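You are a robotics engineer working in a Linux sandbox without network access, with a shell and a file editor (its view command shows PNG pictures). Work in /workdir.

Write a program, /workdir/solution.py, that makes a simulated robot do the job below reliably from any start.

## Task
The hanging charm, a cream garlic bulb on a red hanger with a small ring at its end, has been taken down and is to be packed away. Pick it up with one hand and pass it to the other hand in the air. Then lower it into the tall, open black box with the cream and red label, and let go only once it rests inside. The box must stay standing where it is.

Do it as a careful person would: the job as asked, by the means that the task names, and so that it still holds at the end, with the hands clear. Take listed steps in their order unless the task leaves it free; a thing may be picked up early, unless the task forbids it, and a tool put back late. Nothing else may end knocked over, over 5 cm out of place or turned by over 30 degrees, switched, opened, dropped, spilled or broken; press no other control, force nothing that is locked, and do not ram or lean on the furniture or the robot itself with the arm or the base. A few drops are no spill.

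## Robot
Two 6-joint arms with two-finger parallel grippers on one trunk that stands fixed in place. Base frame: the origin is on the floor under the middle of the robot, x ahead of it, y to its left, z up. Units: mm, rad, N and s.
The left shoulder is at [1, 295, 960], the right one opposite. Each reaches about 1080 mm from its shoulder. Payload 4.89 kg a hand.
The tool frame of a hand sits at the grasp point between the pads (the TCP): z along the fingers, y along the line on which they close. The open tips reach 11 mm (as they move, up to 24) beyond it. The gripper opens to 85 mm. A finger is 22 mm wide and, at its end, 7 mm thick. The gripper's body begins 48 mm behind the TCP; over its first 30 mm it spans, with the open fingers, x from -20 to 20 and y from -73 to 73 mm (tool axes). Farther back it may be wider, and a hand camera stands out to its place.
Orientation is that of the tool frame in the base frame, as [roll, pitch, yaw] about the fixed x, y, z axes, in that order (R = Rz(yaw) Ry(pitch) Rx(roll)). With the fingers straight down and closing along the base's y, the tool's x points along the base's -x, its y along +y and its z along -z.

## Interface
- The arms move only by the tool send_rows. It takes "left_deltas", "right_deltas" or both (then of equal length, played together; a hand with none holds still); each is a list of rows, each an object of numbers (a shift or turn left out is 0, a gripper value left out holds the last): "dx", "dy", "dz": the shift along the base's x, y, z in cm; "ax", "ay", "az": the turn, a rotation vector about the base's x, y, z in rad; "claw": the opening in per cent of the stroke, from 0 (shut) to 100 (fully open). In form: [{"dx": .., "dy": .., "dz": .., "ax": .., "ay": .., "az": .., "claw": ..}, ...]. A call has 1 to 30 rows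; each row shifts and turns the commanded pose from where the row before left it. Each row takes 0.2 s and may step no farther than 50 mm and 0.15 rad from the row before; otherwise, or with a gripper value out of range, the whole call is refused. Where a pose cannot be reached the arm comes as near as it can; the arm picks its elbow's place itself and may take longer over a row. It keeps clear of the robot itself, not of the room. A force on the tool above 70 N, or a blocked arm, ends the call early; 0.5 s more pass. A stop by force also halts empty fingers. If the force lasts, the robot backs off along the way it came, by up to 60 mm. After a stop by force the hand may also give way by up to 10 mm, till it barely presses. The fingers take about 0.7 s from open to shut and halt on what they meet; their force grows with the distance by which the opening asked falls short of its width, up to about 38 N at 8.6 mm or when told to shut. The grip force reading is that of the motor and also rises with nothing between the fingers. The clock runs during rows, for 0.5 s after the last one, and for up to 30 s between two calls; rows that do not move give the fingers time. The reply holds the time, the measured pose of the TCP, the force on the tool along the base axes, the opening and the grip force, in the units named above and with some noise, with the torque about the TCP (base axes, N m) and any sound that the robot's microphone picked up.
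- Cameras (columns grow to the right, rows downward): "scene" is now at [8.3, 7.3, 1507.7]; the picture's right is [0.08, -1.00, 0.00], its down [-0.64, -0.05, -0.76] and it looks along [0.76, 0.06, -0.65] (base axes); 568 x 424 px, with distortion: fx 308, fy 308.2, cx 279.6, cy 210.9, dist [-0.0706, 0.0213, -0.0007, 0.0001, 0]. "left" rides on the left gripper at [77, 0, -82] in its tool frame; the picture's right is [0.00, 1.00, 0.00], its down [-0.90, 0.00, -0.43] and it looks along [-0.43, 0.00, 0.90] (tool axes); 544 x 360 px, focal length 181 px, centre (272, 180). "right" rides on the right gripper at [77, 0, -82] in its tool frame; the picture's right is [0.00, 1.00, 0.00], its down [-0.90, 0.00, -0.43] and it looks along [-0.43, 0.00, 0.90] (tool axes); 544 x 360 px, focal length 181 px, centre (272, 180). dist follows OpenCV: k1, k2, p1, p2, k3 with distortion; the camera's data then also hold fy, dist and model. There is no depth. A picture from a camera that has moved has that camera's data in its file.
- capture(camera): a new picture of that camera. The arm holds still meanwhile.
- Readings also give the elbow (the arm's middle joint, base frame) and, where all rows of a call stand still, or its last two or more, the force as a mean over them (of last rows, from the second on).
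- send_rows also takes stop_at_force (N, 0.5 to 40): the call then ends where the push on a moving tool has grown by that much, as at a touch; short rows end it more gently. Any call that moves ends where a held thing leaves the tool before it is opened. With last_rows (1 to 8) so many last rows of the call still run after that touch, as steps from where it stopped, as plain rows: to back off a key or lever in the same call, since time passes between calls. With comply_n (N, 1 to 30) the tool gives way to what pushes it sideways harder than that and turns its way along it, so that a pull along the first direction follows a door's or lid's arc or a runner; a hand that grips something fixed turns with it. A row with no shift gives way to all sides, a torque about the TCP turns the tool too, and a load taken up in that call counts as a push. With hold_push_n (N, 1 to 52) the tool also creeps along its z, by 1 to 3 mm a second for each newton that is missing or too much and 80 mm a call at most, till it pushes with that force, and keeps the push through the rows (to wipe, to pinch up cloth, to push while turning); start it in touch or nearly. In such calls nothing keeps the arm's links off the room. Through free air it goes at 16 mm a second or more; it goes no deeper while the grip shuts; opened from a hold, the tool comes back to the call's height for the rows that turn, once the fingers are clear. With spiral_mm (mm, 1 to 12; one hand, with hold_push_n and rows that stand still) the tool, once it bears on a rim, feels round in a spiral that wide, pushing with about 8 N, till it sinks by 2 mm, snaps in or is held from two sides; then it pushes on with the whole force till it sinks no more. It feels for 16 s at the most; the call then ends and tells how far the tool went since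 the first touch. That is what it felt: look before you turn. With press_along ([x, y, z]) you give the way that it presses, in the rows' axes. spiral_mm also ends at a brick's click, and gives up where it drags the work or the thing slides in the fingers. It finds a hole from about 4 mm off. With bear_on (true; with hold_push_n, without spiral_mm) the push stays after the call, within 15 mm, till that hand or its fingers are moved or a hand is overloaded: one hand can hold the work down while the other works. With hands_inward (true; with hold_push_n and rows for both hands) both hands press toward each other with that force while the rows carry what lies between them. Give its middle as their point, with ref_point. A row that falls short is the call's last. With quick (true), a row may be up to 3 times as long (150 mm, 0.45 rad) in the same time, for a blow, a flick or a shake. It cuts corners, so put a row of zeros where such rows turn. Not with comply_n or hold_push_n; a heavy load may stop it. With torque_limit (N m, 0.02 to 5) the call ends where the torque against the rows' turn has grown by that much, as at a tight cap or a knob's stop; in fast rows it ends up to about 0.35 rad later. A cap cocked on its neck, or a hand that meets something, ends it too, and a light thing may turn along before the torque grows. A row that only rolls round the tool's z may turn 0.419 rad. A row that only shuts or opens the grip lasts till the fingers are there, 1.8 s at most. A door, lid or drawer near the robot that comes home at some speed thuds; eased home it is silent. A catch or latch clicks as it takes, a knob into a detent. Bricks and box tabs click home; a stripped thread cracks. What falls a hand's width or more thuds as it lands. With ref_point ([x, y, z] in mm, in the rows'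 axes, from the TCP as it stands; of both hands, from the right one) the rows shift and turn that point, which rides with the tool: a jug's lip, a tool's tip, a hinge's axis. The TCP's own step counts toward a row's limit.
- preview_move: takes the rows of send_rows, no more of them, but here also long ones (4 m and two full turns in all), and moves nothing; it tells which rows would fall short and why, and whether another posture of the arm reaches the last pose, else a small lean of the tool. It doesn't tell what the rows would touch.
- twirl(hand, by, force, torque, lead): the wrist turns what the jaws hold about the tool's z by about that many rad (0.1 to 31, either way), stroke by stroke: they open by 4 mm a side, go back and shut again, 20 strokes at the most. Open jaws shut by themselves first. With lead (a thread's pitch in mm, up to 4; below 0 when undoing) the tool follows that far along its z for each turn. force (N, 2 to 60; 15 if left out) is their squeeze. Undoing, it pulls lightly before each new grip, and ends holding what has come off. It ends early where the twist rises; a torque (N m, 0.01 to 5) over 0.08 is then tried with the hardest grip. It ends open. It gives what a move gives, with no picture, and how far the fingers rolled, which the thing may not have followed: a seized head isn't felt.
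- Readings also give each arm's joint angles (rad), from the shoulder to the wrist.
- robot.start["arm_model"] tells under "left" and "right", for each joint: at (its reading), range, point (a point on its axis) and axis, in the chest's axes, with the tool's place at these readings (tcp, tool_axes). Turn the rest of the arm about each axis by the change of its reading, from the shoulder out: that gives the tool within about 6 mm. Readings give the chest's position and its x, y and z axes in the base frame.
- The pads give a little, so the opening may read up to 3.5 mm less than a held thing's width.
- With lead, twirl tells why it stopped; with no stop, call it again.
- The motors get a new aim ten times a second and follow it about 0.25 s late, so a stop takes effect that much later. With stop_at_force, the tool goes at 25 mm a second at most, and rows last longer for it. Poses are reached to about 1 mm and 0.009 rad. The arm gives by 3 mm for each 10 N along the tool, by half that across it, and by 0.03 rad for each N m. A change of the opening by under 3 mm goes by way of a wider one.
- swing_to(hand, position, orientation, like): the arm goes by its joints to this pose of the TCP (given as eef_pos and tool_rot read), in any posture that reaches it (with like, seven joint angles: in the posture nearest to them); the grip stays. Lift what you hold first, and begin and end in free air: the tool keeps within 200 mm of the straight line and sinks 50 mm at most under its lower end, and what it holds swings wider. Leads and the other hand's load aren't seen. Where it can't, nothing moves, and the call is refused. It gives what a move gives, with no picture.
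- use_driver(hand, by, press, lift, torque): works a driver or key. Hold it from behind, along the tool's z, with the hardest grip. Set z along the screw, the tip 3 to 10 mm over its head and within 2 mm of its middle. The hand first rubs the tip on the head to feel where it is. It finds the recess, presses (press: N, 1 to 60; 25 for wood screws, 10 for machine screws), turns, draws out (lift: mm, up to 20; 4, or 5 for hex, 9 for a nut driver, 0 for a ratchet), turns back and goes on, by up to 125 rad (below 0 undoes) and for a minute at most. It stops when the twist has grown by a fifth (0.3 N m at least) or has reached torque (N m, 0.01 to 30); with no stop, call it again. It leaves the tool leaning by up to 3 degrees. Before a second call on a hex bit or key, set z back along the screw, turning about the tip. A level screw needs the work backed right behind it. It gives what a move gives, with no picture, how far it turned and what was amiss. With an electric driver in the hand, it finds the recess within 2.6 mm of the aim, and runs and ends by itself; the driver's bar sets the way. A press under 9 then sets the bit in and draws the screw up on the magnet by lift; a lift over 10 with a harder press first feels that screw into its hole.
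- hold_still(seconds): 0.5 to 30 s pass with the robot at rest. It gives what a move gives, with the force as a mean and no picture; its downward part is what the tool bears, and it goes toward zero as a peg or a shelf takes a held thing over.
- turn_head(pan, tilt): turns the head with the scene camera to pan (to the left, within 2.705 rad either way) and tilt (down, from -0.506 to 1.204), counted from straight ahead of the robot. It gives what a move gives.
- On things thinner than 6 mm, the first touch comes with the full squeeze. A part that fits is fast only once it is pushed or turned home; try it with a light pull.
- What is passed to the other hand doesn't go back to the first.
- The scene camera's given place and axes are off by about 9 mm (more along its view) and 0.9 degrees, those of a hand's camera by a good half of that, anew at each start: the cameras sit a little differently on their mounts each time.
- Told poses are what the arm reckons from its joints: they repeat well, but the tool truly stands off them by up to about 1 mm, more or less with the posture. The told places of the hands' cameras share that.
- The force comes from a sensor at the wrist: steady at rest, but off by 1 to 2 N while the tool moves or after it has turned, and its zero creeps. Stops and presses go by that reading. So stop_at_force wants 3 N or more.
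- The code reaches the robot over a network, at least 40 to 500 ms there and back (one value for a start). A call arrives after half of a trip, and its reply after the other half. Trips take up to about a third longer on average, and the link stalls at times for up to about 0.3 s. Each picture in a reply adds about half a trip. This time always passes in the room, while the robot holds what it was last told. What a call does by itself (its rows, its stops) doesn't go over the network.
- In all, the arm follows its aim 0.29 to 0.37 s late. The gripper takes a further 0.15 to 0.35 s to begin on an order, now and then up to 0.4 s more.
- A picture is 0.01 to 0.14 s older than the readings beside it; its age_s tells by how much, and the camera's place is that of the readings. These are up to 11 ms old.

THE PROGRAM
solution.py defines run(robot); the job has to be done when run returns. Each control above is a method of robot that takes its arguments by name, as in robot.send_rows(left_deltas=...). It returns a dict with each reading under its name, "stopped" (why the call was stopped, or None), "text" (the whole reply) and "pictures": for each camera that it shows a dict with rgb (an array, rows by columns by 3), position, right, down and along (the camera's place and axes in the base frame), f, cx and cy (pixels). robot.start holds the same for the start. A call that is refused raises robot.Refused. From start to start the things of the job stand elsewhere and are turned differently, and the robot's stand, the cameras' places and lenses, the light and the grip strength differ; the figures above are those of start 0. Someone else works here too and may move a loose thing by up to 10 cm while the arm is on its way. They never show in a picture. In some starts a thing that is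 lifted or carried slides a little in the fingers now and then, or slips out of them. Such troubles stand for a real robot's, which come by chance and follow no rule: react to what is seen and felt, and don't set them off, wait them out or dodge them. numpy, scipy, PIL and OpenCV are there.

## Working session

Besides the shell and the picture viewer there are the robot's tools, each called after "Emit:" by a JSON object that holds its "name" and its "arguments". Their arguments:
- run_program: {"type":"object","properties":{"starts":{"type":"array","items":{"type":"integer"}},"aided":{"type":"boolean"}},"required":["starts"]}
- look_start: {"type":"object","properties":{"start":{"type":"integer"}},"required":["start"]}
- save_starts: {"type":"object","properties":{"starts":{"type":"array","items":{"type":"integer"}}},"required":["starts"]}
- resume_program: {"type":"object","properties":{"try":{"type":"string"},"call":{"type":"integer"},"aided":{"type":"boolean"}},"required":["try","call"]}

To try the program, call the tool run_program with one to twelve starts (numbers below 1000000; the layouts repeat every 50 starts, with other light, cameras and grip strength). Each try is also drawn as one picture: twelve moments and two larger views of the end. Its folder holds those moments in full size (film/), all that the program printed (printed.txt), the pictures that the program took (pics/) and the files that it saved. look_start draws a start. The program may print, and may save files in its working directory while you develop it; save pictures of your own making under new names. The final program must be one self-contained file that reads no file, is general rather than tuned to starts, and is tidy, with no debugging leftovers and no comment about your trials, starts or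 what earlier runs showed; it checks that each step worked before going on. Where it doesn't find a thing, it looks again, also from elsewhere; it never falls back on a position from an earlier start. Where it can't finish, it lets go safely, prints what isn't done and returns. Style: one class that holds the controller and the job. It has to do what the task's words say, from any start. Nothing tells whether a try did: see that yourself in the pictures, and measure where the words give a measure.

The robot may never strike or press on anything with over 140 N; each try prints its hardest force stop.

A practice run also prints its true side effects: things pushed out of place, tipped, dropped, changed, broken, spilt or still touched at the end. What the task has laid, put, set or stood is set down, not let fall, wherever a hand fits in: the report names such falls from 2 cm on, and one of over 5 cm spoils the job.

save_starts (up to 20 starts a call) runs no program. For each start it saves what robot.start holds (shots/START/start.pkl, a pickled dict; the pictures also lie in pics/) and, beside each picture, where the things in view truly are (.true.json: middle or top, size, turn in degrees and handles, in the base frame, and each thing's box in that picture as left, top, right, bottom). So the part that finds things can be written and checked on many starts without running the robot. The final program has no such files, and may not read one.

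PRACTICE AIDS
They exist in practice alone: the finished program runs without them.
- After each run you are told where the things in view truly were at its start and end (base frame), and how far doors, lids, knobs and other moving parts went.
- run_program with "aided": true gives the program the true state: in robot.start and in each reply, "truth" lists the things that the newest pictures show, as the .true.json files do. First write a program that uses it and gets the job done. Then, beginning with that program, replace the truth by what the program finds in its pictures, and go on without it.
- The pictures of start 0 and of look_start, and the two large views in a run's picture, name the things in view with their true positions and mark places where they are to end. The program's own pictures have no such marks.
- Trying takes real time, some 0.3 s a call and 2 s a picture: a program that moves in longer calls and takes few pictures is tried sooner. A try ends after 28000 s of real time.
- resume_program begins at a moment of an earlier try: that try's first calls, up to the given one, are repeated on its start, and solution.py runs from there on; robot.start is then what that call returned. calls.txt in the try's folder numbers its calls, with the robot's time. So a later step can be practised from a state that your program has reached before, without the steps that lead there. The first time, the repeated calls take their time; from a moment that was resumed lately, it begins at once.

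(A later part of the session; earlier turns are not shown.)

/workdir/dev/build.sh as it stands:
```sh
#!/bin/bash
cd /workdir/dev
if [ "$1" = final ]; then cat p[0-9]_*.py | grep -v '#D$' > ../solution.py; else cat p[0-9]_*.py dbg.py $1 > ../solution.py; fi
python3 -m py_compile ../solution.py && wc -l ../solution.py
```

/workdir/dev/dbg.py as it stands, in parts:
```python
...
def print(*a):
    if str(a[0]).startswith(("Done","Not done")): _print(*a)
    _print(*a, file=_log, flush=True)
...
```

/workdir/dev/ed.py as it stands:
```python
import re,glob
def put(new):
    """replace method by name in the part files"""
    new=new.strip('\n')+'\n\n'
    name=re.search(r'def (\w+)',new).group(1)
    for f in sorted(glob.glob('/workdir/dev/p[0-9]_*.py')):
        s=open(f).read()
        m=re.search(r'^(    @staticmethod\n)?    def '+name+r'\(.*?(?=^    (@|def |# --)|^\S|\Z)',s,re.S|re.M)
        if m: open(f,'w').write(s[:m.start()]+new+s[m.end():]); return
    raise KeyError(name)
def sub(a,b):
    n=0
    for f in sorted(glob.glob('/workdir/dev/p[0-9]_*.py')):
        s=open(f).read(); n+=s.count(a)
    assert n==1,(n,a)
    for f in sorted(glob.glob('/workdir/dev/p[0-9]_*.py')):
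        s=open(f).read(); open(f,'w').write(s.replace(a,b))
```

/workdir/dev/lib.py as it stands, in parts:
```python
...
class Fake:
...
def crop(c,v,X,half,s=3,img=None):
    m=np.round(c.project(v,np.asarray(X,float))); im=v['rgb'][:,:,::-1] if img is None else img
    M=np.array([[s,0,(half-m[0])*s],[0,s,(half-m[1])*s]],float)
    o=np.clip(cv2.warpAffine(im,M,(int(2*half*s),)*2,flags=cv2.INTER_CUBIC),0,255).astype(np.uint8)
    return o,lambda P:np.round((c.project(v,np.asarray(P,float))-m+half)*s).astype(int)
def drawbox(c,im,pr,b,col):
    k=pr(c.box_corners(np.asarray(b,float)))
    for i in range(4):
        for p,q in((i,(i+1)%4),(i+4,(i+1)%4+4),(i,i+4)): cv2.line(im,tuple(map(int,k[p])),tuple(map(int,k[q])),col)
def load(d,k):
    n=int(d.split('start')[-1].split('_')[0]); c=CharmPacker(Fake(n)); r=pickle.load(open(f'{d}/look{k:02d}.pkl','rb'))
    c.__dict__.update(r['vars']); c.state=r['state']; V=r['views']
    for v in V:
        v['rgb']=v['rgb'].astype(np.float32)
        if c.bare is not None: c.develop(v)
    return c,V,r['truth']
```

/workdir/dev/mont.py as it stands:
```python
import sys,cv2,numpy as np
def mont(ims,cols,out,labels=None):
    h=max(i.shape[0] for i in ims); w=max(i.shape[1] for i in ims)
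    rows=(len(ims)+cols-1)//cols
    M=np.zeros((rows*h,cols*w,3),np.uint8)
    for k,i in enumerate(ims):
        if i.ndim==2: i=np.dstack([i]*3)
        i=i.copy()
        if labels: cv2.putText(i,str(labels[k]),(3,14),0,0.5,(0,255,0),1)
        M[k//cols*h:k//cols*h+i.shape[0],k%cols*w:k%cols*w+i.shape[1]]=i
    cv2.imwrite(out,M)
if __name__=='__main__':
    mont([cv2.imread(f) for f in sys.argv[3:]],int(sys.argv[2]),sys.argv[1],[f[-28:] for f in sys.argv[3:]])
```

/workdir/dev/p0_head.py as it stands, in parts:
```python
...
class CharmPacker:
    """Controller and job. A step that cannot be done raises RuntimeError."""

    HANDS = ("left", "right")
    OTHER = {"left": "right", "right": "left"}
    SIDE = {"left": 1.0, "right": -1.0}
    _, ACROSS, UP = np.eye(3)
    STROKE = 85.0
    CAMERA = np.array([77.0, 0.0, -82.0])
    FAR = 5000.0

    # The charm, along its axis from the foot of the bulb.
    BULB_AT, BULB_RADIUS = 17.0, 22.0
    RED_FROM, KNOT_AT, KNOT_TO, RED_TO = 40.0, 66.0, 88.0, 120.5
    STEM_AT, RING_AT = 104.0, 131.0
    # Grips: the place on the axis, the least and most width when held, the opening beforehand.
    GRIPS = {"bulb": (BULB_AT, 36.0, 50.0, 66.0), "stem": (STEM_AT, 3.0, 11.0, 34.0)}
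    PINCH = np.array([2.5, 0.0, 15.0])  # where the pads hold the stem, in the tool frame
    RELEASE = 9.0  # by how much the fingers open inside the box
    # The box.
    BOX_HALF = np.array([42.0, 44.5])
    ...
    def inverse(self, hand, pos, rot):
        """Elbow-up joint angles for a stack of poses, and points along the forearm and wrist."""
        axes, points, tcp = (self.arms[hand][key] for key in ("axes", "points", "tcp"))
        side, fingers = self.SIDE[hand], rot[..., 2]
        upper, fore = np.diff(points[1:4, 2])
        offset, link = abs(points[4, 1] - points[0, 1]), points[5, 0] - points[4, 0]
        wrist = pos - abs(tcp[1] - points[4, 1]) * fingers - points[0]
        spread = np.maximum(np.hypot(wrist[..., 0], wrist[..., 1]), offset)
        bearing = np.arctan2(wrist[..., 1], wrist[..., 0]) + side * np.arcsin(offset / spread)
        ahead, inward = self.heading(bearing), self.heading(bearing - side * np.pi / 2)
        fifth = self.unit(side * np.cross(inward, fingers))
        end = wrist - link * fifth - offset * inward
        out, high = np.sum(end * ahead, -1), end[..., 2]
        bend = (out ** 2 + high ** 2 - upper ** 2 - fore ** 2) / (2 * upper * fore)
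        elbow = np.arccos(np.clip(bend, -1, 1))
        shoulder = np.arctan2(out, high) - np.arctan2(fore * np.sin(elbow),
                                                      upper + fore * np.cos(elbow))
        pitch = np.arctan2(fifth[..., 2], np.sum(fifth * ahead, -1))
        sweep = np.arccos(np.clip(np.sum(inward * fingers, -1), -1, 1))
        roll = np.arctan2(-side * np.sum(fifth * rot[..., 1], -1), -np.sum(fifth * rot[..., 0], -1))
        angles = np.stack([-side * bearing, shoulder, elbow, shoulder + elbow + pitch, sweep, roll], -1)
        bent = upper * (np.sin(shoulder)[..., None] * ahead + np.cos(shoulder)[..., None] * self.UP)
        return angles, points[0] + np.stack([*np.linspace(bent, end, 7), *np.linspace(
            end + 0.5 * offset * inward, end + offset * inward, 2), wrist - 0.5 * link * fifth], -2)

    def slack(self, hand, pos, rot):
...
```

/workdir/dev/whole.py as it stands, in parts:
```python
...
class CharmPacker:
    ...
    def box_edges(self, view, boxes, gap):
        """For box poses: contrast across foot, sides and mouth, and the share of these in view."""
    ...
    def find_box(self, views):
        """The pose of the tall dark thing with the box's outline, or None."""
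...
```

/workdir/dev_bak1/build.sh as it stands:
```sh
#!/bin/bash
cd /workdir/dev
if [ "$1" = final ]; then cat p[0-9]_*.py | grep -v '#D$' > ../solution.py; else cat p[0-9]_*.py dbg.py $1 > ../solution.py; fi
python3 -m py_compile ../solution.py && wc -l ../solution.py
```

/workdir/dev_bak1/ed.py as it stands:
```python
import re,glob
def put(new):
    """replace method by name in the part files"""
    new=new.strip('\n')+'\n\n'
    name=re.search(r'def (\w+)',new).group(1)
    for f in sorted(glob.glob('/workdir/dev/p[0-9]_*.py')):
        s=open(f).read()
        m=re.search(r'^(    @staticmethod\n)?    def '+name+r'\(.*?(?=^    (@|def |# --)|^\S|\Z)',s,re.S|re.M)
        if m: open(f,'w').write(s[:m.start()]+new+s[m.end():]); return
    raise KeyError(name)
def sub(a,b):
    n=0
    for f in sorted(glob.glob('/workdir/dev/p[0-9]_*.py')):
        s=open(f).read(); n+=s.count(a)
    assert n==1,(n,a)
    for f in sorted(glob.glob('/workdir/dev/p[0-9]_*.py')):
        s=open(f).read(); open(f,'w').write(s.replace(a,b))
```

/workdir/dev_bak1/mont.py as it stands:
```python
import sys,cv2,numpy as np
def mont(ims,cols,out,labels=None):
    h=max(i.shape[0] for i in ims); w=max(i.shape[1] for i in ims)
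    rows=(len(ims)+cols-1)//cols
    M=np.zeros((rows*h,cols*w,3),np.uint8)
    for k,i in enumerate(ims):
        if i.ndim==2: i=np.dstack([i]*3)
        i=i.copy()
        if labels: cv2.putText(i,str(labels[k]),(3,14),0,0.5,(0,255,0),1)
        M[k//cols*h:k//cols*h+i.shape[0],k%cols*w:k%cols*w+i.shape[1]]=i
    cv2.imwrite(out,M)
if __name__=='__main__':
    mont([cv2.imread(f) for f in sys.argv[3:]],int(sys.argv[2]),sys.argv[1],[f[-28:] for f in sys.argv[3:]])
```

```bash
cd /workdir/dev && cat p3_move.py
```

```text
    # ------------------------------------------------------------------ clearance

    def hand_balls(self, hand, pos, rot, width):
        """Balls that cover the hand and its forearm, for a stack of poses."""
        balls = np.concatenate(self.hand_parts(width))
        centres = np.concatenate([balls[:, :3] @ np.swapaxes(rot, -1, -2) + pos[..., None, :],
                                  self.inverse(hand, pos, rot)[1]], -2)
        return centres, np.r_[balls[:, 3], [55] * 8, 50, 45]

    def charm_balls(self, foot, axis):
        along = np.array([20, 52, 66, 80, 95, 105, 115, self.RING_AT])
        return (foot[..., None, :] + along[:, None] * axis[..., None, :],
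                np.array([23, 9, 10, 10, 4, 4, 4, 11]))

    def above_counter(self, centres, radii):
        return np.min(centres[..., 2] - radii, -1) - (self.top or 0)

    def hand_height(self, pos, rot, *widths):
        """How high the lowest part of the hand is over the counter, for a long stack of poses."""
        balls = np.concatenate([part for width in widths for part in self.hand_parts(width)])
        return pos[:, 2] + np.min(rot[:, 2] @ balls[:, :3].T - balls[:, 3], 1) - self.top

    def off_box(self, centres, radii, hollow=False):
        """The gap between balls and the box: to its walls if hollow, else to all of it."""
        if self.box is None:
            return np.full(centres.shape[:-2], self.FAR)
        out = np.abs(self.in_box_axes(centres)) - self.BOX_HALF
        flat = np.linalg.norm(np.maximum(out, 0), axis=-1) + np.minimum(out.max(-1), 0)
        if hollow:
            flat = np.maximum(flat, -flat - self.BOX_WALL)
        high = centres[..., 2] - self.top - self.BOX_HEIGHT
        gap = np.hypot(np.maximum(flat, 0), np.maximum(high, 0)) + np.minimum(np.maximum(flat, high), 0)
        return np.min(gap - radii, -1)

    def in_box_axes(self, points):
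        return (points[..., :2] - self.box[:2]) @ self.turn(self.UP, self.box[2])[:2, :2]

    @staticmethod
    def apart(one, two):
        """The gap between two sets of balls."""
        gaps = np.linalg.norm(one[0][..., :, None, :] - two[0][..., None, :, :], axis=-1)
        return np.min(gaps - one[1][:, None] - two[1], (-2, -1))

    # ------------------------------------------------------------------ moving

    def leg(self, hand, start, goal, share):
        """Poses at these shares of a straight way, rolling the way round that the wrist allows."""
        (from_pos, from_rot), (to_pos, to_rot) = start, goal
        swing = np.cross(from_rot[:, 2], to_rot[:, 2])
        swung = self.turn(self.unit(swing), share * np.arctan2(
            np.linalg.norm(swing), from_rot[:, 2] @ to_rot[:, 2])) @ from_rot
        rest = swung[-1].T @ to_rot
        roll = np.arctan2(rest[1, 0], rest[0, 0])
        pos = from_pos + share[:, None] * (to_pos - from_pos)
        rot = swung @ self.turn(self.UP, share * roll)
        if np.abs(np.diff(self.inverse(hand, pos, rot)[0][:, 5])).max() > np.pi:
            rot = swung @ self.turn(self.UP, share * (roll - np.copysign(2 * np.pi, roll)))
        return pos, rot

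    def way_margins(self, paths, widths):
        """What a pair of paths keeps in hand along the way; all is well above zero."""
        balls = {hand: self.hand_balls(hand, *paths[hand], widths[hand]) for hand in self.HANDS}
        margins = [self.apart(*balls.values()) - 25]
        for hand in self.HANDS:
            margins += [100 * (self.slack(hand, *paths[hand]) + 0.03),
                        self.above_counter(*balls[hand]) - 50, self.off_box(*balls[hand]) - 25]
        if self.held:
            hand = self.held[0]
            charm = self.charm_balls(*self.held_charm(*paths[hand]))
            margins += [self.above_counter(*charm) - 40, self.off_box(*charm) - 20,
                        self.apart(charm, balls[self.OTHER[hand]]) - 20]
        return np.array(margins)

    def travel(self, goals, widths=None):
        """Take hands to their goals through free air, by a detour if the straight way is not clear."""
        widths = widths or {}
        widest = {hand: max(self.width(hand), widths.get(hand, 0)) for hand in self.HANDS}
        share = np.linspace(0, 1, 49)
        hump = np.sin(np.pi / 2 * np.minimum(4 * np.minimum(share, 1 - share), 1))[:, None]
        detours = [(0, 0, 0), (0, 0, 40), (-50, 0, 0), (-50, 0, 80), (-60, 80, 30),
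                   (-120, 0, 140), (-140, 140, 80)]
        for picks in sorted(product(range(len(detours)), repeat=len(goals)), key=sum):
            paths = {hand: self.leg(hand, self.pose(hand), self.pose(hand), share) for hand in self.HANDS}
            for (hand, goal), pick in zip(goals.items(), picks):
                pos, rot = self.leg(hand, self.pose(hand), goal,
                                    np.clip(1.4 * share - 0.2, 0, 1) if any(picks) else share)
                paths[hand] = pos + hump * detours[pick] * [1, self.SIDE[hand], 1], rot
            margins = self.way_margins(paths, widest)
            if np.all(margins.min(1) > np.minimum(margins[:, [0, -1]].min(1), 0) - 3):
                if any(picks): print("detour", picks)  #D
                if self.play({hand: paths[hand] for hand in goals}, 28 if self.held else 44, widths):
                    raise RuntimeError("a move was stopped on its way")
                return
        raise RuntimeError("no clear way for the hands")

    def slide(self, hand, pos, rot, stride, touch=None):
        """Move one hand in a straight line; True if it was stopped, as by a touch of that force."""
        path = self.leg(hand, self.pose(hand), (pos, rot), np.linspace(0, 1, 9))
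        return self.play({hand: path}, stride, {}, touch)

    def play(self, paths, stride, widths, touch=None):
        """Send paths as rows of at most stride mm, and let the arms settle; True if stopped."""
        turns = {hand: Rotation.from_matrix(rot) for hand, (_, rot) in paths.items()}
        lengths = np.max([np.maximum(np.linalg.norm(np.diff(pos, axis=0), axis=1),
                                     320 * (turns[hand][1:] * turns[hand][:-1].inv()).magnitude())
                          for hand, (pos, _) in paths.items()], 0)
        marks = np.r_[0, np.cumsum(lengths + 1e-6)]
        ramp = [] if touch else [0.25, 0.6]
        steps = ramp + [1.0] * max(int(np.ceil(marks[-1] / stride - 2 * sum(ramp))), 1) + ramp[::-1]
        stations = np.minimum(np.r_[0, np.cumsum(steps)] / sum(steps), 1) * marks[-1]
        rows = {}
        for hand, (pos, _) in paths.items():
            places = np.stack([np.interp(stations, marks, column) for column in pos.T], -1)
            rots = Slerp(marks, turns[hand])(stations)
            deltas = np.c_[np.diff(places, axis=0) / 10, (rots[1:] * rots[:-1].inv()).as_rotvec()]
            rows[hand] = [dict(zip(("dx", "dy", "dz", "ax", "ay", "az"), row)) for row in deltas.tolist()]
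            rows[hand] += [{}, {}]
            if hand in widths:
                rows[hand][0]["claw"] = 100 * widths[hand] / self.STROKE
        options = {"stop_at_force": touch} if touch else {}
        for k in range(0, len(steps) + 1, 30):
            if self.send({hand: part[k:k + 30] for hand, part in rows.items()}, **options):
                return True
        if any(np.linalg.norm(self.pose(hand)[0] - pos[-1]) > 8 for hand, (pos, _) in paths.items()):
            raise RuntimeError("an arm fell short of its goal")
        return False

    def send(self, rows, **options):
        """Send each hand's rows and see that the charm is still held; True if they were stopped."""
        before = self.held and self.width(self.held[0])
        self.state = self.robot.send_rows(**{hand + "_deltas": rows[hand] for hand in rows}, **options)
        stopped = bool(self.state["stopped"])
        if self.held and self.width(self.held[0]) < max(before - 1.5, 1.5):
            self.state = self.robot.hold_still(seconds=1.0)
            if self.width(self.held[0]) < 1.5:
                self.held = None
                raise RuntimeError("the charm slipped out of the fingers")
        return stopped

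    def set_fingers(self, hand, width):
        self.send({hand: [{"claw": 100 * min(width / self.STROKE, 1)}, {}, {}]})

    def touch_down(self, hand, pos, rot, leeway=7.0):
        """Lower a hand until it feels firm ground, which has to be within leeway of this pose."""
        touched = (self.slide(hand, pos + (leeway + 3) * self.UP, rot, 5, touch=4)
                   or self.slide(hand, pos - (leeway + 3) * self.UP, rot, 1, touch=3))
        print("touch", touched, self.pose(hand)[0] - pos, self.state[hand + "_wrist_force"])  #D
        if not touched or self.pose(hand)[0][2] > pos[2] + leeway:
            raise RuntimeError("the hand did not feel the ground where it should be")

    def grasp(self, hand, part, charm):
        """Shut a hand on a part of the charm, and see by the width that it has got it."""
        _, narrowest, widest, _ = self.GRIPS[part]
        self.set_fingers(hand, 0)
        if not narrowest < self.width(hand) < widest:
            raise RuntimeError(f"the {hand} hand missed the {part}")
        self.take(hand, *charm)

    def let_go(self, retreat, play=RELEASE):
        hand, self.held = self.held[0], None
        self.way_back = hand, retreat, self.width(hand) + play
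        self.back_off()

    def back_off(self):
        """Draw out the hand that has gone in close, opened unless it carries the charm."""
        if self.way_back:
            hand, pose, opening = self.way_back
            if not (self.held and self.held[0] == hand) and self.width(hand) < opening - 3:
                self.set_fingers(hand, opening)
            self.way_back = None
            self.slide(hand, *pose, 10)

    def take(self, hand, foot, axis):
        """Note that this hand holds the charm, which now has this pose."""
        pos, rot = self.pose(hand)
        foot, axis = (foot - pos) @ rot, axis @ rot
        if self.width(hand) < self.GRIPS["stem"][2]:  # the flat pads line the stem up
            foot[1] = axis[1] = 0.0
        self.held, self.charm = (hand, foot, self.unit(axis)), None

    def held_charm(self, pos, rot):
        """The held charm's poses for these poses of the hand."""
        return pos + rot @ self.held[1], rot @ self.held[2]
```

```bash
cd /workdir/dev && cat p4_plan.py && cat p5_job.py
```

```text
    # ------------------------------------------------------------------ planning

    def strain(self, hand, pos, rot):
        """A cost that grows as poses near the edge of what the arm can do; infinite beyond it."""
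        slack = self.slack(hand, pos, rot)
        return np.where(slack > 0, (np.maximum(0.45 - slack, 0) / 0.25) ** 2, np.inf)

    def effort(self, hand, pos, rot):
        """How far the joints have to turn from where they are."""
        now = self.inverse(hand, *self.pose(hand))[0]
        return np.linalg.norm(self.inverse(hand, pos, rot)[0] - now, axis=-1)

    @staticmethod
    def ranked(cost, limit=3000):
        """Indices of the cheapest candidates, without the impossible ones."""
        return np.argsort(cost)[:min(limit, np.isfinite(cost).sum())]

    def frame_along(self, axis, roll):
        """Frames with x along an axis and, before they are rolled about it, z downward."""
        side = self.unit(np.cross(axis, self.UP + [1e-3, 0, 0]))
        return self.turn(axis, roll) @ np.stack([axis, side, np.cross(axis, side)], -1)

    def bulb_grip(self, foot, axis, roll, pitch=0.55, skew=0.0, flip=0.0):
        """Tool poses with the pads on the lying bulb, the fingers pitched toward the ring."""
        rot = self.turn(self.UP, skew) @ self.frame_along(self.unit(axis * [1, 1, 0]), roll)
        rot = rot @ self.turn(self.ACROSS, pitch) @ self.turn(self.UP, flip)
        return foot + self.BULB_AT * axis - 10 * rot[..., 2], rot

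    def stem_grip(self, foot, axis, roll, slant=0.8, flip=0.0):
        """Tool poses with the pads on the stem, the fingers slanting toward the bulb."""
        rot = self.frame_along(axis, roll) @ self.turn(self.ACROSS, -slant)
        return foot + self.STEM_AT * axis - rot @ self.PINCH, rot @ self.turn(self.UP, flip)

    def stand_off(self, foot, axis, roll):
        """Where the second hand waits for the pass, with a view of the stem from the side."""
        return self.drawn_back(*self.stem_grip(foot, axis, roll, 0.45), 60)

    def drawn_back(self, pos, rot, back, up=0.0):
        return pos - back * rot[..., 2] + up * self.UP, rot

    def hover(self, pos, rot):
        """Where a hand waits before it goes down to a grip on the counter."""
        return self.drawn_back(pos, rot, 55, 25)

    def carrying(self, bulbs, frames):
        """Tool poses that put the held bulb at these points, its axis along each frame's x."""
        _, foot, axis = self.held
        side = self.unit(np.cross(self.UP, axis))
        rot = frames @ np.array([axis, side, np.cross(axis, side)])
        return bulbs - rot @ (foot + self.BULB_AT * axis), rot

    def bulb_height(self, axis):
        """How high the middle of the bulb is over the surface that it rests on."""
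        level = np.hypot(axis[..., 0], axis[..., 1])
        return np.hypot(self.BULB_AT * axis[..., 2], self.BULB_RADIUS * level)

    def open_spots(self):
        """Points of the counter, each with a cost for being near its edge, clutter or the box."""
        spots = self.plane(self.top, 40.0).reshape(-1, 3)
        edges = ConvexHull(self.bare[:, :2]).equations
        inland = -np.max(spots[:, :2] @ edges[:, :2].T + edges[:, 2], 1)
        to_box = np.linalg.norm(spots[:, :2] - self.box[:2], axis=1)
        to_hand = np.linalg.norm((spots - self.pose(self.held[0])[0])[:, :2], axis=1)
        return spots, ((to_hand + 0.5 * to_box) / 150 + self.cluttered(spots)
                       + (np.maximum(135 - inland, 0) / 35) ** 2
                       + (np.maximum(200 - to_box, 0) / 50) ** 2)

    def cluttered(self, points):
        """A cost for points that are far from anywhere the counter was seen to be bare."""
        return (np.maximum(KDTree(self.bare[:, :2]).query(points[:, :2])[0] - 40, 0) / 15) ** 2

    def plan_pick(self):
        """The hand, its pose and the part of the charm for the best grip on the counter.

        Once the charm has been passed, only the second hand takes it, and by the stem if it can.
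        """
        plans = []
        roll, pitch, skew, flip = self.choices(
            np.arange(-0.45, 0.46, 0.075), np.arange(-0.96, 1.0, 0.12), np.arange(-0.6, 0.61, 0.15),
            [0, np.pi])
        grips = self.bulb_grip(*self.charm, roll, pitch, skew, flip)
        cost = ((skew / 0.25) ** 2 + (roll / 0.3) ** 2
                + np.where((pitch < 0) | (flip > 0), 12 + pitch ** 2, ((pitch - 0.55) / 0.4) ** 2))
        for hand in [self.taker] if self.taker else self.HANDS:
            plans += self.best_grip(hand, "bulb", *grips, cost)
        if self.taker:
            roll, slant, flip = self.choices(np.arange(-0.3, 0.31, 0.075), [0.6, 0.7, 0.8], [0, np.pi])
            cost = (roll / 0.12) ** 2 + ((slant - 0.8) / 0.1) ** 2 - 15
            plans += self.best_grip(self.taker, "stem", *self.stem_grip(*self.charm, roll, slant, flip), cost)
        if not plans:
            raise RuntimeError("the charm lies where no grip reaches it")
        print("pick plans", [(round(p[0], 1), *p[1:3]) for p in plans])  #D
        return min(plans, key=lambda plan: plan[0])[1:]

    def best_grip(self, hand, part, pos, rot, cost):
        """Of some grips, raised as the counter demands, a list of the best that is reached and clear."""
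        _, narrowest, _, opening = self.GRIPS[part]
        wanted = 3.0 if part == "bulb" else 0.0
        lift = np.maximum(wanted - self.hand_height(pos, rot, narrowest, opening), 0)
        pos = pos + lift[:, None] * self.UP
        way = np.linspace(pos, self.hover(pos, rot)[0], 3), np.array([rot] * 3)
        cost = cost + np.where(lift < 9, lift / 4, np.inf) + self.strain(hand, *way).max(0)
        best = self.ranked(cost)
        for group in np.array_split(best, 10) if len(best) > 100 else [best]:
            gap = self.off_box(*self.hand_balls(hand, way[0][:, group], way[1][:, group], opening)).min(0)
            total = cost[group] + np.where(gap > 6, np.maximum(25 - gap, 0) / 8, np.inf)
            for k in self.ranked(total, 1):
                return [(total[k], hand, part, (pos[group[k]], rot[group[k]]))]
        return []

    def plan_pass(self):
        """The first hand's pose for the pass and the second's roll about the charm, or None."""
        giver, _, axis = self.held
        taker = self.OTHER[giver]
        if axis[0] < 0.3:  # the hanger is not on the camera's side
            return None
        spots, spot_cost = self.open_spots()
        spot, height, azimuth, rise, roll = self.choices(
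            self.ranked(spot_cost, 24), [110, 150, 190], -self.SIDE[giver] * np.arange(0.8, 2.4, 0.25),
            np.arange(0, 0.8, 0.25), np.arange(-1.2, 1.21, 0.3))
        pos, rot = self.carrying(spots[spot] + height[:, None] * self.UP,
                                 self.frame_along(self.heading(azimuth, rise), roll))
        cost = spot_cost[spot] + height / 60 + self.strain(giver, pos, rot) + self.effort(giver, pos, rot)
        give, roll = self.choices(self.ranked(cost, 5000), np.arange(-1.5, 1.51, 0.25))
        pos, rot = pos[give], rot[give]
        grip = self.stem_grip(*self.held_charm(pos, rot), roll)
        cost = cost[give] + 2 * self.strain(taker, *grip) + 2 * grip[1][:, 2, 2]
        return next((((pos[k], rot[k]), roll[k]) for k in self.ranked(cost)
                     if self.pass_is_clear((pos[k], rot[k]), roll[k], 30)), None)

    def pass_is_clear(self, give, roll, margin):
        """Whether all is clear of the room and the hands of each other, in the pass and drawn back."""
        giver, charm, balls = self.held[0], self.held_charm(*give), []
        ways = ((giver, "bulb", give, self.drawn_back(*give, 60)),
                (self.OTHER[giver], "stem", self.stem_grip(*charm, roll), self.stand_off(*charm, roll)))
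        for hand, part, *poses in ways:
            way = [np.array(stack) for stack in zip(*poses)]
            centres, radii = self.hand_balls(hand, *way, self.GRIPS[part][3])
            gap = min(self.off_box(centres, radii).min(), self.above_counter(centres, radii).min() - 25)
            if gap < margin or self.slack(hand, *way).min() < 0:
                return False
            balls.append((centres[0], radii))
        return self.apart(*balls) > 0.7 * margin and self.off_box(*self.charm_balls(*charm)) > margin

    def plan_stow(self, near=None):
        """The tool pose that stands the held charm on the box's floor with most room, or None.

        With near, the pose is kept close to that earlier one.
        """
        hand = self.held[0]
        opening = self.width(hand) + self.RELEASE

        def poses(x):
            tilt = Rotation.from_rotvec(x[:, :3] * [1, 1, 0]).as_matrix()
            frames = tilt @ self.turn(self.UP, x[:, 2]) @ self.turn(self.ACROSS, -np.pi / 2)
            height = self.top + self.BOX_WALL + self.bulb_height(frames[..., 0])
            return self.carrying(np.c_[self.box[:2] + x[:, 3:], height], frames)

        def margins(pos, rot):
            fingers = self.off_box(*self.hand_balls(hand, pos - 2 * self.UP, rot, opening), hollow=True)
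            charm = self.off_box(*self.charm_balls(*self.held_charm(pos, rot)), hollow=True)
            slack = [self.slack(hand, pos + up * self.UP, rot) for up in (0, self.HALFWAY + 25)]
            return np.minimum(fingers, charm + 1), np.minimum(*slack)

        def score(x):
            pos, rot = poses(x)
            room, slack = margins(pos, rot)
            if near is None:
                detour = 0.3 * self.effort(hand, pos, rot)
            else:
                detour = 12 * np.linalg.norm(rot - near[1], axis=(1, 2))
            return room - detour - (np.maximum(0.25 - slack, 0) / 0.1) ** 2 - 20 * (slack < 0)

        seeds = self.random.uniform(-1, 1, (4000, 5)) * [0.4, 0.4, np.pi, 12, 12]
        pos, rot = poses(self.climb(score, seeds, [0.06, 0.06, 0.1, 3, 3], 14)[0][None])
        room, slack = margins(pos[0], rot[0])
        print("stow plan", round(room, 1), round(slack, 2), np.degrees(np.arccos([(rot[0] @ self.held[2])[2], -rot[0, 2, 2]])))  #D
        return (pos[0], rot[0]) if room > 1.5 and slack > 0 else None

    def plan_entry(self, rot):
        """The tool pose with the bulb over the box's mouth, leant outward if the reach needs it."""
        hand, foot, axis = self.held
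        bulb = np.r_[self.box[:2], self.top + self.BOX_HEIGHT + 45]
        outward = self.unit((bulb - self.arms[hand]["points"][0]) * [1, 1, 0])
        rot = self.turn(np.cross(outward, self.UP), np.arange(0, 0.5, 0.04)) @ rot
        pos = bulb - rot @ (foot + self.BULB_AT * axis)
        best = np.argmax(np.minimum(self.slack(hand, pos, rot), 0.12))
        return pos[best], rot[best]

    def plan_lay(self):
        """A tool pose that lays the held charm on the open counter, well turned for the next grip."""
        hand = self.held[0]
        opening = self.width(hand) + 2 * self.RELEASE
        spots, spot_cost = self.open_spots()
        spot, azimuth, rise, roll = self.choices(
            self.ranked(spot_cost, 80), np.arange(0, 6.2, 0.26), [-0.1, 0.1, 0.3, 0.6],
            np.arange(-0.6, 0.61, 0.15))
        axes = self.heading(azimuth, rise)
        bulbs = spots[spot] + self.bulb_height(axes)[:, None] * self.UP
        feet = bulbs - self.BULB_AT * axes
        pos, rot = self.carrying(bulbs, self.frame_along(axes, roll))
        hover = self.hover(pos, rot)
        grip = self.stem_grip(feet, axes, 0.0, flip=np.pi) if self.taker else self.bulb_grip(feet, axes, 0.0)
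        cost = (spot_cost[spot] + self.cluttered(feet + self.RING_AT * axes) + 30 * rise + 3 * np.abs(roll)
                + self.strain(hand, pos, rot) + self.strain(hand, *hover) + 0.3 * self.effort(hand, pos, rot)
                + 3 * np.minimum(self.strain(hand, *self.hover(*grip)), 9))
        for k in self.ranked(np.where(self.hand_height(pos, rot, self.width(hand)) > 1, cost, np.inf), 9000):
            gaps = [self.off_box(*self.hand_balls(hand, p[k], r[k], opening)) for p, r in ((pos, rot), hover, grip)]
            if min(*gaps, self.off_box(*self.charm_balls(feet[k], axes[k]))) > 30:
                return pos[k], rot[k]
        raise RuntimeError("no place was found to lay the charm down")

    def plan_view(self, hand, target, sight, busy):
        """A pose from which a hand's camera sees a point, if it can along the line of sight.

        It keeps clear of the poses, busy, that the other hand is to take.
        """
        azimuth, rise, distance, roll = self.choices(
            np.arange(-2.4, 2.41, 0.2), [-0.3, -0.5, -0.7, -1.0, -1.3], [200, 250, 300, 380],
            np.arange(0, 6.2, 0.4))
        line = self.heading(azimuth, rise)
        rot = self.frame_along(line, roll) @ self.turn(self.ACROSS, np.pi / 2 + 0.15)
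        pos = target - distance[:, None] * line - rot @ self.CAMERA
        cost = (self.strain(hand, pos, rot) + 0.5 * self.effort(hand, pos, rot)
                + np.abs(distance - 250) / 100 - 6 * np.abs(line @ sight))
        other = self.hand_balls(self.OTHER[hand], *map(np.array, zip(*busy)), self.STROKE)
        for k in self.ranked(cost):
            balls = self.hand_balls(hand, pos[k], rot[k], self.STROKE)
            if (self.above_counter(*balls) > 110 and self.off_box(*balls) > 60
                    and self.apart(balls, other).min() > 40):
                return pos[k], rot[k]
        return self.lookout(hand, 3)

    def lookout(self, hand, k):
        """One of the poses from which a hand's camera overlooks the counter."""
        x, y, z, azimuth, lean, yaw = self.LOOKOUTS[k]
        side = self.SIDE[hand]
        height = self.pose(hand)[0][2].clip(1250, 1280) if self.top is None else self.top + z
        return np.array([x, side * y, height]), self.attitude(side * azimuth, lean, side * yaw)

    # ------------------------------------------------------------------ the job

    def overlook(self, k):
        self.travel({hand: self.lookout(hand, k) for hand in self.HANDS})
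        return self.look()

    def look_into_box(self):
        hand = "left" if self.box[1] > 0 else "right"
        aside = self.lookout(self.OTHER[hand], 3)
        mouth = np.r_[self.box[:2], self.top + self.BOX_HEIGHT]
        self.travel({hand: self.plan_view(hand, mouth, self.UP, [aside]), self.OTHER[hand]: aside})
        return self.look()

    def survey(self):
        """Measure the counter and the cameras, and look for the box and the charm."""
        views = []
        for k in range(3):
            views += self.overlook(k)
            self.top = self.top or self.find_counter(views[-2:])
        if self.top is None:
            raise RuntimeError("the counter was not found")
        self.calibrate(views)
        if self.track_box(views):
            self.charm = self.find_charm(views)

    def search(self):
        """Look from one place after another until the charm is seen, in the box or on the counter."""
        def spotted(views):
            if self.track_box(views):
                self.packed = self.seen_in_box(views)
                self.charm = None if self.packed else self.find_charm(views)
            return self.packed or self.charm

        views = self.look()
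        for k in range(len(self.LOOKOUTS)):
            views = views[-2:] + self.overlook(k)
            if spotted(views):
                return
            if k == 0 and self.box is not None and spotted(views[-2:] + self.look_into_box()):
                return
        raise RuntimeError(f"the {'box' if self.box is None else 'charm'} was not found")

    def pick(self):
        """Take the charm off the counter, making sure on the way that it still lies there."""
        hand, part, (pos, rot) = self.plan_pick()
        watcher, (along, _, _, opening) = self.OTHER[hand], self.GRIPS[part]
        (foot, axis), hover = self.charm, self.hover(pos, rot)
        between = 0.7 * (foot + self.KNOT_AT * axis) + 0.3 * np.r_[self.box[:2], self.top]
        watch = self.plan_view(watcher, between, self.UP, [(pos, rot), hover])
        self.travel({hand: hover, watcher: watch}, {hand: opening, watcher: self.STROKE})
        views, box = self.look(), self.box
        self.track_box(views)
        if self.track_lying(views) > 8 or np.linalg.norm((self.box - box)[:2]) > 8:
            raise RuntimeError("something has been moved")
        pos = pos + self.charm[0] - foot + along * (self.charm[1] - axis)
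        self.way_back = hand, hover, opening
        if part == "stem":  # it lies so low that the fingertips have to feel for the counter
            self.touch_down(hand, pos, rot)
            self.slide(hand, self.pose(hand)[0] + 0.8 * self.UP, rot, 5)
        elif self.slide(hand, pos, rot, 5, touch=6):
            raise RuntimeError("the fingers met something on the way down")
        if self.track_lying(self.look()) > 6:
            raise RuntimeError("the charm is no longer between the fingers")
        self.grasp(hand, part, self.charm)
        self.back_off()

    def pass_over(self, give, roll):
        """The free hand takes the stem in the air; only then does the other let go of the bulb."""
        giver = self.held[0]
        taker, opening = self.OTHER[giver], self.GRIPS["stem"][3]
        wait = self.stand_off(*self.held_charm(*give), roll)
        self.travel({giver: give, taker: wait}, {taker: opening})
        self.way_back = taker, wait, opening
        for farthest in (90, 15, 15, 0):
            if not self.track_held(self.look()):
                raise RuntimeError("the charm was not seen in the hand")
            charm = self.held_charm(*self.pose(giver))
            pos, rot = self.stem_grip(*charm, roll)
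            distance = np.linalg.norm(pos - self.pose(taker)[0])
            if distance < 3:
                break
            if distance > farthest or not self.pass_is_clear(self.pose(giver), roll, 10):
                raise RuntimeError("the charm has shifted in the hand")
            if self.slide(taker, pos, rot, 5, touch=7):
                raise RuntimeError("the second hand met something on its way to the stem")
        self.grasp(taker, "stem", charm)
        self.way_back = giver, self.drawn_back(*give, 60), self.GRIPS["bulb"][3]
        self.taker = taker
        self.back_off()

    def stow(self, pos, rot):
        """Lower the charm until the box's floor bears it, let go and draw the hand out."""
        hand = self.held[0]
        watcher, entry = self.OTHER[hand], self.plan_entry(rot)
        mouth = np.r_[self.box[:2], self.top + self.BOX_HEIGHT + 15]
        watch = self.plan_view(watcher, mouth, rot[:, 1], [entry, (pos, rot), self.drawn_back(pos, rot, 90)])
        self.travel({hand: entry, watcher: watch}, {watcher: self.STROKE})
        pos, rot = self.check_stow(pos, rot)
        entry = self.plan_entry(rot)
        self.way_back = hand, entry, self.width(hand)
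        if (self.slide(hand, *entry, 10)
                or self.slide(hand, pos + self.HALFWAY * self.UP, rot, 5, touch=4)):
            raise RuntimeError("the charm met something on its way into the box")
        self.touch_down(hand, pos, rot)
        self.let_go(self.drawn_back(*self.pose(hand), 90))
        self.set_in = True

    def check_stow(self, pos, rot):
        """Look at the box and the charm again, and correct the stowing pose if it is nearly right."""
        views = self.look()
        if not self.track_box(views):
            self.box_views = []
            raise RuntimeError("the box was not seen under the hand")
        if not self.track_held(views):
            raise RuntimeError("the charm was not seen in the hand")
        plan = self.plan_stow((pos, rot))
        if plan is None or max(np.linalg.norm(plan[0] - pos), 50 * np.linalg.norm(plan[1] - rot)) > 20:
            raise RuntimeError("the charm is not lined up with the box")
        return plan

    def lay_down(self):
        """Put the charm back on the counter, to take it afresh or to leave it safe."""
        hand = self.held[0]
        pos, rot = self.plan_lay()
        hover = self.hover(pos, rot)
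        watch = self.plan_view(self.OTHER[hand], pos, np.zeros(3), [(pos, rot), hover])
        self.travel({hand: hover, self.OTHER[hand]: watch})
        self.way_back = hand, hover, self.width(hand)
        self.touch_down(hand, pos, rot, 20)
        foot, axis = self.held_charm(*self.pose(hand))
        self.let_go(hover, 2 * self.RELEASE)
        self.charm = foot, self.heading(np.arctan2(axis[1], axis[0]), -0.13)

    def advance(self, setbacks):
        """Do the next step. A charm that is held in a way that leads nowhere is laid down again."""
        if self.bare is None:
            self.survey()
        elif not self.held and self.charm is None:
            self.search()
        elif not self.held:
            self.set_in = False
            self.pick()
        elif not self.box_views and setbacks < 3:
            if not any(self.track_box(self.overlook(k)) for k in range(len(self.LOOKOUTS))):
                raise RuntimeError("the box was not found")
        else:
            plan = setbacks < 3 and (self.plan_stow() if self.taker else self.plan_pass())
            if not plan:
                self.lay_down()
            elif self.taker:
                self.stow(*plan)
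            else:
                self.pass_over(*plan)

    def give_up(self):
        """Leave the charm on the counter, with the hands clear of it."""
        for _ in range(3):
            try:
                self.back_off()
                if self.held:
                    self.lay_down()
            except (RuntimeError, self.robot.Refused) as trouble:
                print(f"Setback: {trouble}")

    def run(self):
        setbacks = 0
        for _ in range(30):
            try:
                self.back_off()
                self.advance(setbacks)
                setbacks = 0
            except (RuntimeError, self.robot.Refused) as trouble:
                print(f"Setback: {trouble}")
                setbacks += 1
            if self.packed or setbacks > 5:
                break
        if not self.packed:
            self.give_up()
            print("Not done: the charm is not in the box"
                  + ("." if self.taker else ", and was not passed to the other hand."))
        elif not self.set_in:
            print("Not done as asked: the charm is in the box, but it slipped in before it was set down.")
        else:
            print("Done: the charm was passed to the other hand and stands in the box.")


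def run(robot):
    CharmPacker(robot).run()
```

```bash
cd /workdir && ls runs | tail -30; cat runs/009_start57/log.txt | cut -c1-330 | sed -n 1,70p
```

```text
005_start3
005_start5
005_start7
005_start9
006_start0
006_start14
007_start1
007_start10
007_start11
007_start12
007_start2
007_start3
007_start4
007_start5
007_start6
007_start7
007_start8
007_start9
008_start54
008_start55
008_start57
008_start58
009_start13
009_start15
009_start16
009_start17
009_start18
009_start57
009_start61
009_start7
== survey
  #1 send_rows t=3.6 L[720.0, 170.2, 1280.5] w85.2 F[0.0, -0.6, 0.5] R[720.2, -169.6, 1279.4] w85.2 F[-0.4, -0.2, -0.1]
look 1
  #4 send_rows t=9.4 L[800.6, 149.3, 1181.8] w85.2 F[-1.4, 0.3, 0.3] R[800.8, -151.0, 1182.7] w85.2 F[-4.1, 4.8, 2.7]
look 2
  #7 send_rows t=13.3 L[780.4, 260.2, 1192.1] w85.2 F[-1.2, -0.2, -0.2] R[780.1, -259.8, 1192.5] w85.2 F[-2.2, 2.8, 1.6]
look 3
top 940.8 1058 {'left': array([ 3.77, -1.72, -4.35, -0.01,  0.  , -0.01]), 'right': array([ 2.42, -1.6 , -5.11, -0.  , -0.  ,  0.  ])}
BOX True [ 805.55 -362.51    1.15] ERR [ 0.6 -0.5] -1.1 [0.33 2.39] [0.05 3.22] [0.05 3.14] [0.33 2.39]
FIND [879.9  46.6 955.6] az -86 tilt 96 ERR [-0.1  0.6  0.6] -0.3 [0.73 0.61 0.83 0.7  0.7  0.63 0.52 0.72 0.91 0.8  0.76 0.85 1.   1.   1.   1.   1.   1.  ] [0.2  0.09 0.   0.   0.   0.   0.   0.29 0.   0.   0.   0.   0.44 1.   0.   0.   0.   0.44] [0.   0.07 0.   0.   0.   0.   0.   0.46 0.   0.   0.   0.   0.   1.   0.   0.  
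== pick
pick plans [(np.float64(0.0), 'left', 'bulb'), (np.float64(6.3), 'right', 'bulb')]
  #10 send_rows t=20.9 L[873.2, 136.6, 1039.3] w66.5 F[-0.8, 0.4, -1.2] R[849.0, -162.6, 1094.5] w85.2 F[-2.7, 3.3, 2.1]
look 4
BOX False [ 805.55 -362.51    1.15] ERR [ 0.6 -0.5] -1.1 [0.08 0.97] [0.21 0.3 ] [0.04 0.66] [0.26 0.16]
LYING 1.5 [879.8  47.4 956.5] az -86 tilt 96 ERR [-0.2  1.4  1.5] 0.0 [0.82 0.77 0.87 0.   1.   1.  ]
  #13 send_rows t=26.2 L[875.2, 106.2, 970.8] w66.5 F[0.4, 0.0, 0.3] R[848.9, -162.7, 1094.6] w85.2 F[-3.1, 3.6, 2.5]
look 5
LYING 0.9 [880.   47.4 956.8] az -86 tilt 95 ERR [0.  1.4 1.8] -0.5 [0.86 0.78 0.87 0.   1.   1.  ]
  #16 send_rows t=28.9 L[875.2, 106.3, 970.9] w43.2 F[-0.1, 0.1, 0.4] R[848.9, -162.6, 1094.6] w85.2 F[-3.2, 3.3, 2.7]
  #17 send_rows t=32.0 L[873.6, 137.1, 1038.9] w43.2 F[0.2, 0.4, -0.5] R[848.9, -162.6, 1094.5] w85.2 F[-3.2, 3.5, 2.5]
== pass_over
  #18 send_rows t=39.0 L[879.1, 145.6, 1056.3] w43.2 F[-0.1, 0.2, -1.0] R[863.1, -3.8, 1115.5] w34.5 F[1.8, -4.2, -1.4]
  #19 send_rows t=41.2 L[880.1, 147.0, 1059.2] w43.2 F[0.2, 0.4, -1.0] R[865.6, 22.6, 1118.3] w34.5 F[2.2, -4.9, -1.9]
look 6
HELD True [ 881.8   87.  1050.9] az -89 tilt 89 ERR [0.8 2.  1.9] -1.8 [0.86 0.81 0.45 0.59 1.   0.84] in hand [-1.07 -0.63 10.84] [0.78 0.   0.63]
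  #22 send_rows t=47.4 L[880.1, 147.1, 1059.2] w43.2 F[0.0, -0.1, -0.9] R[879.1, 44.9, 1063.4] w34.5 F[-1.0, -0.3, 0.0]
look 7
HELD True [ 881.6   87.5 1052.1] az -87 tilt 89 ERR [0.6 2.5 3.1] -2.2 [0.84 0.53 0.33 0.67 1.   0.41] in hand [-0.83  1.89  9.97] [ 0.78 -0.04  0.62]
  #25 send_rows t=50.1 L[880.0, 147.0, 1059.2] w43.2 F[0.2, 0.4, -0.8] R[879.0, 44.9, 1063.4] w7.2 F[-0.7, 0.0, 0.0]
  #26 send_rows t=52.0 L[880.5, 147.4, 1059.8] w66.8 F[-0.3, 0.0, -0.2] R[879.1, 44.9, 1063.4] w6.8 F[-1.2, -0.2, -0.2]
  #27 send_rows t=54.8 L[878.1, 183.8, 1104.9] w66.8 F[-0.1, -0.2, -0.2] R[879.1, 44.9, 1063.4] w6.8 F[-0.3, -0.3, 0.0]
stow plan 7.8 0.6 [17.29 27.11]
== stow
detour (1, 1)
  #28 send_rows t=60.5 L[648.2, -226.3, 1178.3] w85.2 F[-0.5, -0.1, 1.1] R[816.3, -323.3, 1227.3] w6.8 F[0.1, -0.5, -0.1] left hand out of reach, approached as far as the arm can: row 20 (row 20: the arm would meet the other arm; short by 8.0 mm and 0.017 rad)
RAISE stow an arm fell short of its goal
Setback: an arm fell short of its goal
stow plan 8.0 0.61 [16.54 27.89]
== stow
  #29 send_rows t=62.1 L[645.4, -231.0, 1173.4] w85.2 F[-0.4, -0.1, 1.7] R[813.0, -341.1, 1221.4] w6.8 F[0.4, -0.4, 0.0] left hand out of reach, approached as far as the arm can: row 2 (row 2: the arm would meet the other arm; short by 9.0 mm and 0.035 rad)
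RAISE stow an arm fell short of its goal
Setback: an arm fell short of its goal
stow plan 8.0 0.91 [19.62 25.28]
== stow
  #30 send_rows t=63.7 L[630.6, -233.9, 1172.7] w85.2 F[-0.2, 0.0, 1.4] R[813.0, -348.6, 1217.7] w6.8 F[0.5, -0.7, -0.2] left hand out of reach, approached as far as the arm can: row 2 (row 2: the arm would meet the other arm; short by 3.0 mm and 0.0 rad)
RAISE stow an arm fell short of its goal
Setback: an arm fell short of its goal
== lay_down
detour (1, 0)
  #31 send_rows t=65.3 L[630.8, -233.6, 1172.8] w85.2 F[0.2, -0.4, 1.6] R[813.1, -348.8, 1219.0] w6.8 F[0.5, -1.2, 0.0] right hand out of reach, approached as far as the arm can: row 1 (row 1: the arm would meet the other arm; short by 6.0 mm and 0.0 rad)
RAISE lay_down an arm fell short of its goal
Setback: an arm fell short of its goal
== lay_down
detour (1, 0)
  #32 send_rows t=66.9 L[630.8, -233.6, 1172.8] w85.2 F[-0.3, -0.3, 1.7] R[813.1, -348.8, 1218.9] w6.8 F[0.7, -0.9, 0.1] right hand out of reach, approached as far as the arm can: row 1 (row 1: the arm would meet the other arm; short by 7.0 mm and 0.0 rad)
RAISE lay_down an arm fell short of its goal
Setback: an arm fell short of its goal
== lay_down
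detour (1, 0)
  #33 send_rows t=68.5 L[630.8, -233.6, 1172.8] w85.2 F[-0.2, -0.2, 1.3] R[813.1, -348.8, 1219.0] w6.8 F[0.7, -1.0, 0.2] right hand out of reach, approached as far as the arm can: row 1 (row 1: the arm would meet the other arm; short by 7.0 mm and 0.0 rad)
RAISE lay_down an arm fell short of its goal
Setback: an arm fell short of its goal
== give_up
== lay_down
detour (1, 0)
  #34 send_rows t=70.1 L[630.8, -233.6, 1172.8] w85.2 F[-0.1, -0.3, 1.4] R[813.1, -348.8, 1218.9] w6.8 F[0.1, -0.9, 0.3] right hand out of reach, approached as far as the arm can: row 1 (row 1: the arm would meet the other arm; short by 7.0 mm and 0.0 rad)
RAISE lay_down an arm fell short of its goal
Setback: an arm fell short of its goal
== lay_down
```

```bash
cd /workdir/dev && python3 -c "
from lib import *
c=CharmPacker(Fake(0))
for h in c.HANDS:
    a=c.arms[h]; print(h); print(a['axes']); print(a['points']); print(a['tcp']); print(a['limits'])
print(c.state['text'])
"
```

```text
left
[[ 0.  0. -1.]
 [-0.  1.  0.]
 [-0.  1.  0.]
 [ 0. -1. -0.]
 [ 1.  0.  0.]
 [-0.  1.  0.]]
[[  60.    420.    960.  ]
 [  59.96  282.    960.  ]
 [  59.93  413.01 1385.  ]
 [  59.85  412.99 1777.03]
 [  59.91  285.99 1777.03]
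 [ 159.86  185.99 1777.03]]
[ 159.88   43.89 1777.  ]
[[-2.97  2.97]
 [-1.66  1.95]
 [ 0.03  2.86]
 [-1.15  4.76]
 [-2.97  2.97]
 [-3.05  3.05]]
right
[[ 0.  0.  1.]
 [-0.  1.  0.]
 [-0.  1. -0.]
 [ 0. -1. -0.]
 [-1. -0.  0.]
 [ 0.  1.  0.]]
[[  60.   -420.    960.  ]
 [  59.95 -281.99  960.  ]
 [  60.02 -413.03 1385.02]
 [  60.1  -413.03 1776.95]
 [  60.13 -286.   1776.95]
 [ 160.15 -186.01 1776.89]]
[ 160.1   -44.01 1776.96]
[[-2.97  2.97]
 [-1.66  1.95]
 [ 0.03  2.86]
 [-1.15  4.76]
 [-2.97  2.97]
 [-3.05  3.05]]
time: 0.0
left_eef_pos: [366.2, 126.4, 1311.3]
left_tool_rot: [3.142, -0.002, -3.14]
left_wrist_force: [0.0, 0.0, 0.0]
left_moment: [0.0, 0.0, 0.0]
left_width: 85.2
left_finger_force: 0.1
left_joint angles: [0.442, -0.117, 0.0, 1.236, 1.117, 1.569, 0.443]
left_elbow: [12.1, 435.3, 1381.8]
right_eef_pos: [358.1, -149.5, 1296.2]
right_tool_rot: [3.14, 0.002, 3.141]
right_wrist_force: [0.0, 0.0, 0.0]
right_moment: [0.0, 0.0, 0.0]
right_width: 85.2
right_finger_force: 0.1
right_joint angles: [0.396, -0.187, 0.0, 1.335, 1.15, 1.569, 0.396]
right_elbow: [-14.9, -444.0, 1378.1]
chest position: [-0.0, -0.0, 960.0]
chest axes: [[1.0, 0.0, 0.0], [0.0, 1.0, 0.0], [0.0, 0.0, 1.0]]
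head pan, tilt: [0.077, 0.703]
```

```bash
cd /workdir/dev && cp -r ../dev ../dev_bak2 && cat > e2.py <<'EOF'
from ed import *
sub('''        return angles, points[0] + np.stack([*np.linspace(bent, end, 7), *np.linspace(
            end + 0.5 * offset * inward, end + offset * inward, 2), wrist - 0.5 * link * fifth], -2)
''','''        joints = [0.3 * bent + offset * inward, bent + offset * inward, bent, end,
                  end + offset * inward, wrist]
        links = [np.linspace(a, b, count, endpoint=False, axis=-2)
                 for a, b, count in zip(joints, joints[1:], self.ARM_BALLS)]
        return angles, points[0] + np.concatenate(links, -2)
''')
sub('and points along the forearm and wrist."""','and points along the links."""')
sub('''    FAR = 5000.0
''','''    FAR = 5000.0
    # The balls that cover upper arm, elbow, forearm and two wrist links: how many, and their radii.
    ARM_BALLS, ARM_RADII = (4, 2, 6, 2, 2), (60, 65, 52, 52, 48)
''')
sub('''np.r_[balls[:, 3], [55] * 8, 50, 45]''','''np.r_[balls[:, 3], np.repeat(self.ARM_RADII, self.ARM_BALLS)]''')
sub('Balls that cover the hand and its forearm','Balls that cover the hand and its arm')
EOF
python3 e2.py; cat ../runs/009_start57/calls.txt | sed -n 28,31p | cut -c1-600; ls ../runs/009_start57
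```

```text
28 60.5 s send_rows
29 62.1 s send_rows
30 63.7 s send_rows
31 65.3 s send_rows
calls.txt
film
film.png
log.txt
look01.pkl
look02.pkl
look03.pkl
look04.pkl
look05.pkl
look06.pkl
look07.pkl
pics
printed.txt
solution.py
```

```bash
cd /workdir/dev && grep -h '^BOX' ../runs/009_start15/log.txt | cut -c1-200; cat > t11.py <<'EOF'
from lib import *
c,V,T=load('../runs/009_start15',4)
t=T['recipe box']; tb=np.r_[t['centre'][:2],np.radians(t['yaw'])]
old=c.box.copy(); new=c.find_box(V); print(old,new,tb)
ims=[]
for v in V:
    for b in (old,new):
        print(v['hand'],[np.ravel(c.box_edges(v,b[None],g)) for g in (1.5,3)])
    im,pr=crop(c,v,np.r_[old[:2],1000],100,3); drawbox(c,im,pr,old,(0,255,0)); drawbox(c,im,pr,new,(0,0,255)); ims.append(im)
cv2.imwrite('/tmp/a.png',np.hstack(ims))
EOF
python3 t11.py; ./build.sh
```

```text
BOX True [ 838.76 -130.29    1.54] ERR [0.8 0.7] 0.2 [0.36 4.95] [0.04 2.86] [0.07 1.03] [0.36 4.94]
BOX True [ 846.92 -124.04    1.87] ERR [8.9 7. ] 19.4 [0.24 0.8 ] [0.08 1.11] [0.15 0.48] [0.24 0.8 ] [0.24 0.8 ]
BOX True [ 846.52 -124.07    1.87] ERR [8.5 6.9] 19.2 [0.26 0.78] [0.09 1.06] [0.16 0.52] [0.26 0.78] [0.25 1.58]
BOX True [ 837.48 -131.56    1.54] ERR [-0.5 -0.6] -0.0 [0.33 1.58] [0.07 1.59] [0.04 2.  ] [0.33 1.58] [0.33 1.58]
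BOX True [ 837.83 -130.92    1.53] ERR [-0.2  0.1] -0.4 [0.36 3.28] [0.07 2.41] [0.05 2.86] [0.36 3.27] [0.35 4.86]
[ 838.76 -130.29    1.54] [ 847.01 -124.12    1.88] [ 838.   -131.     -1.61]
left [array([0., 0.]), array([0., 0.])]
left [array([0.  , 0.05]), array([0.  , 0.02])]
right [array([0.21, 0.62]), array([0.21, 0.61])]
right [array([0.15, 0.78]), array([0.19, 0.78])]
1242 ../solution.py
```

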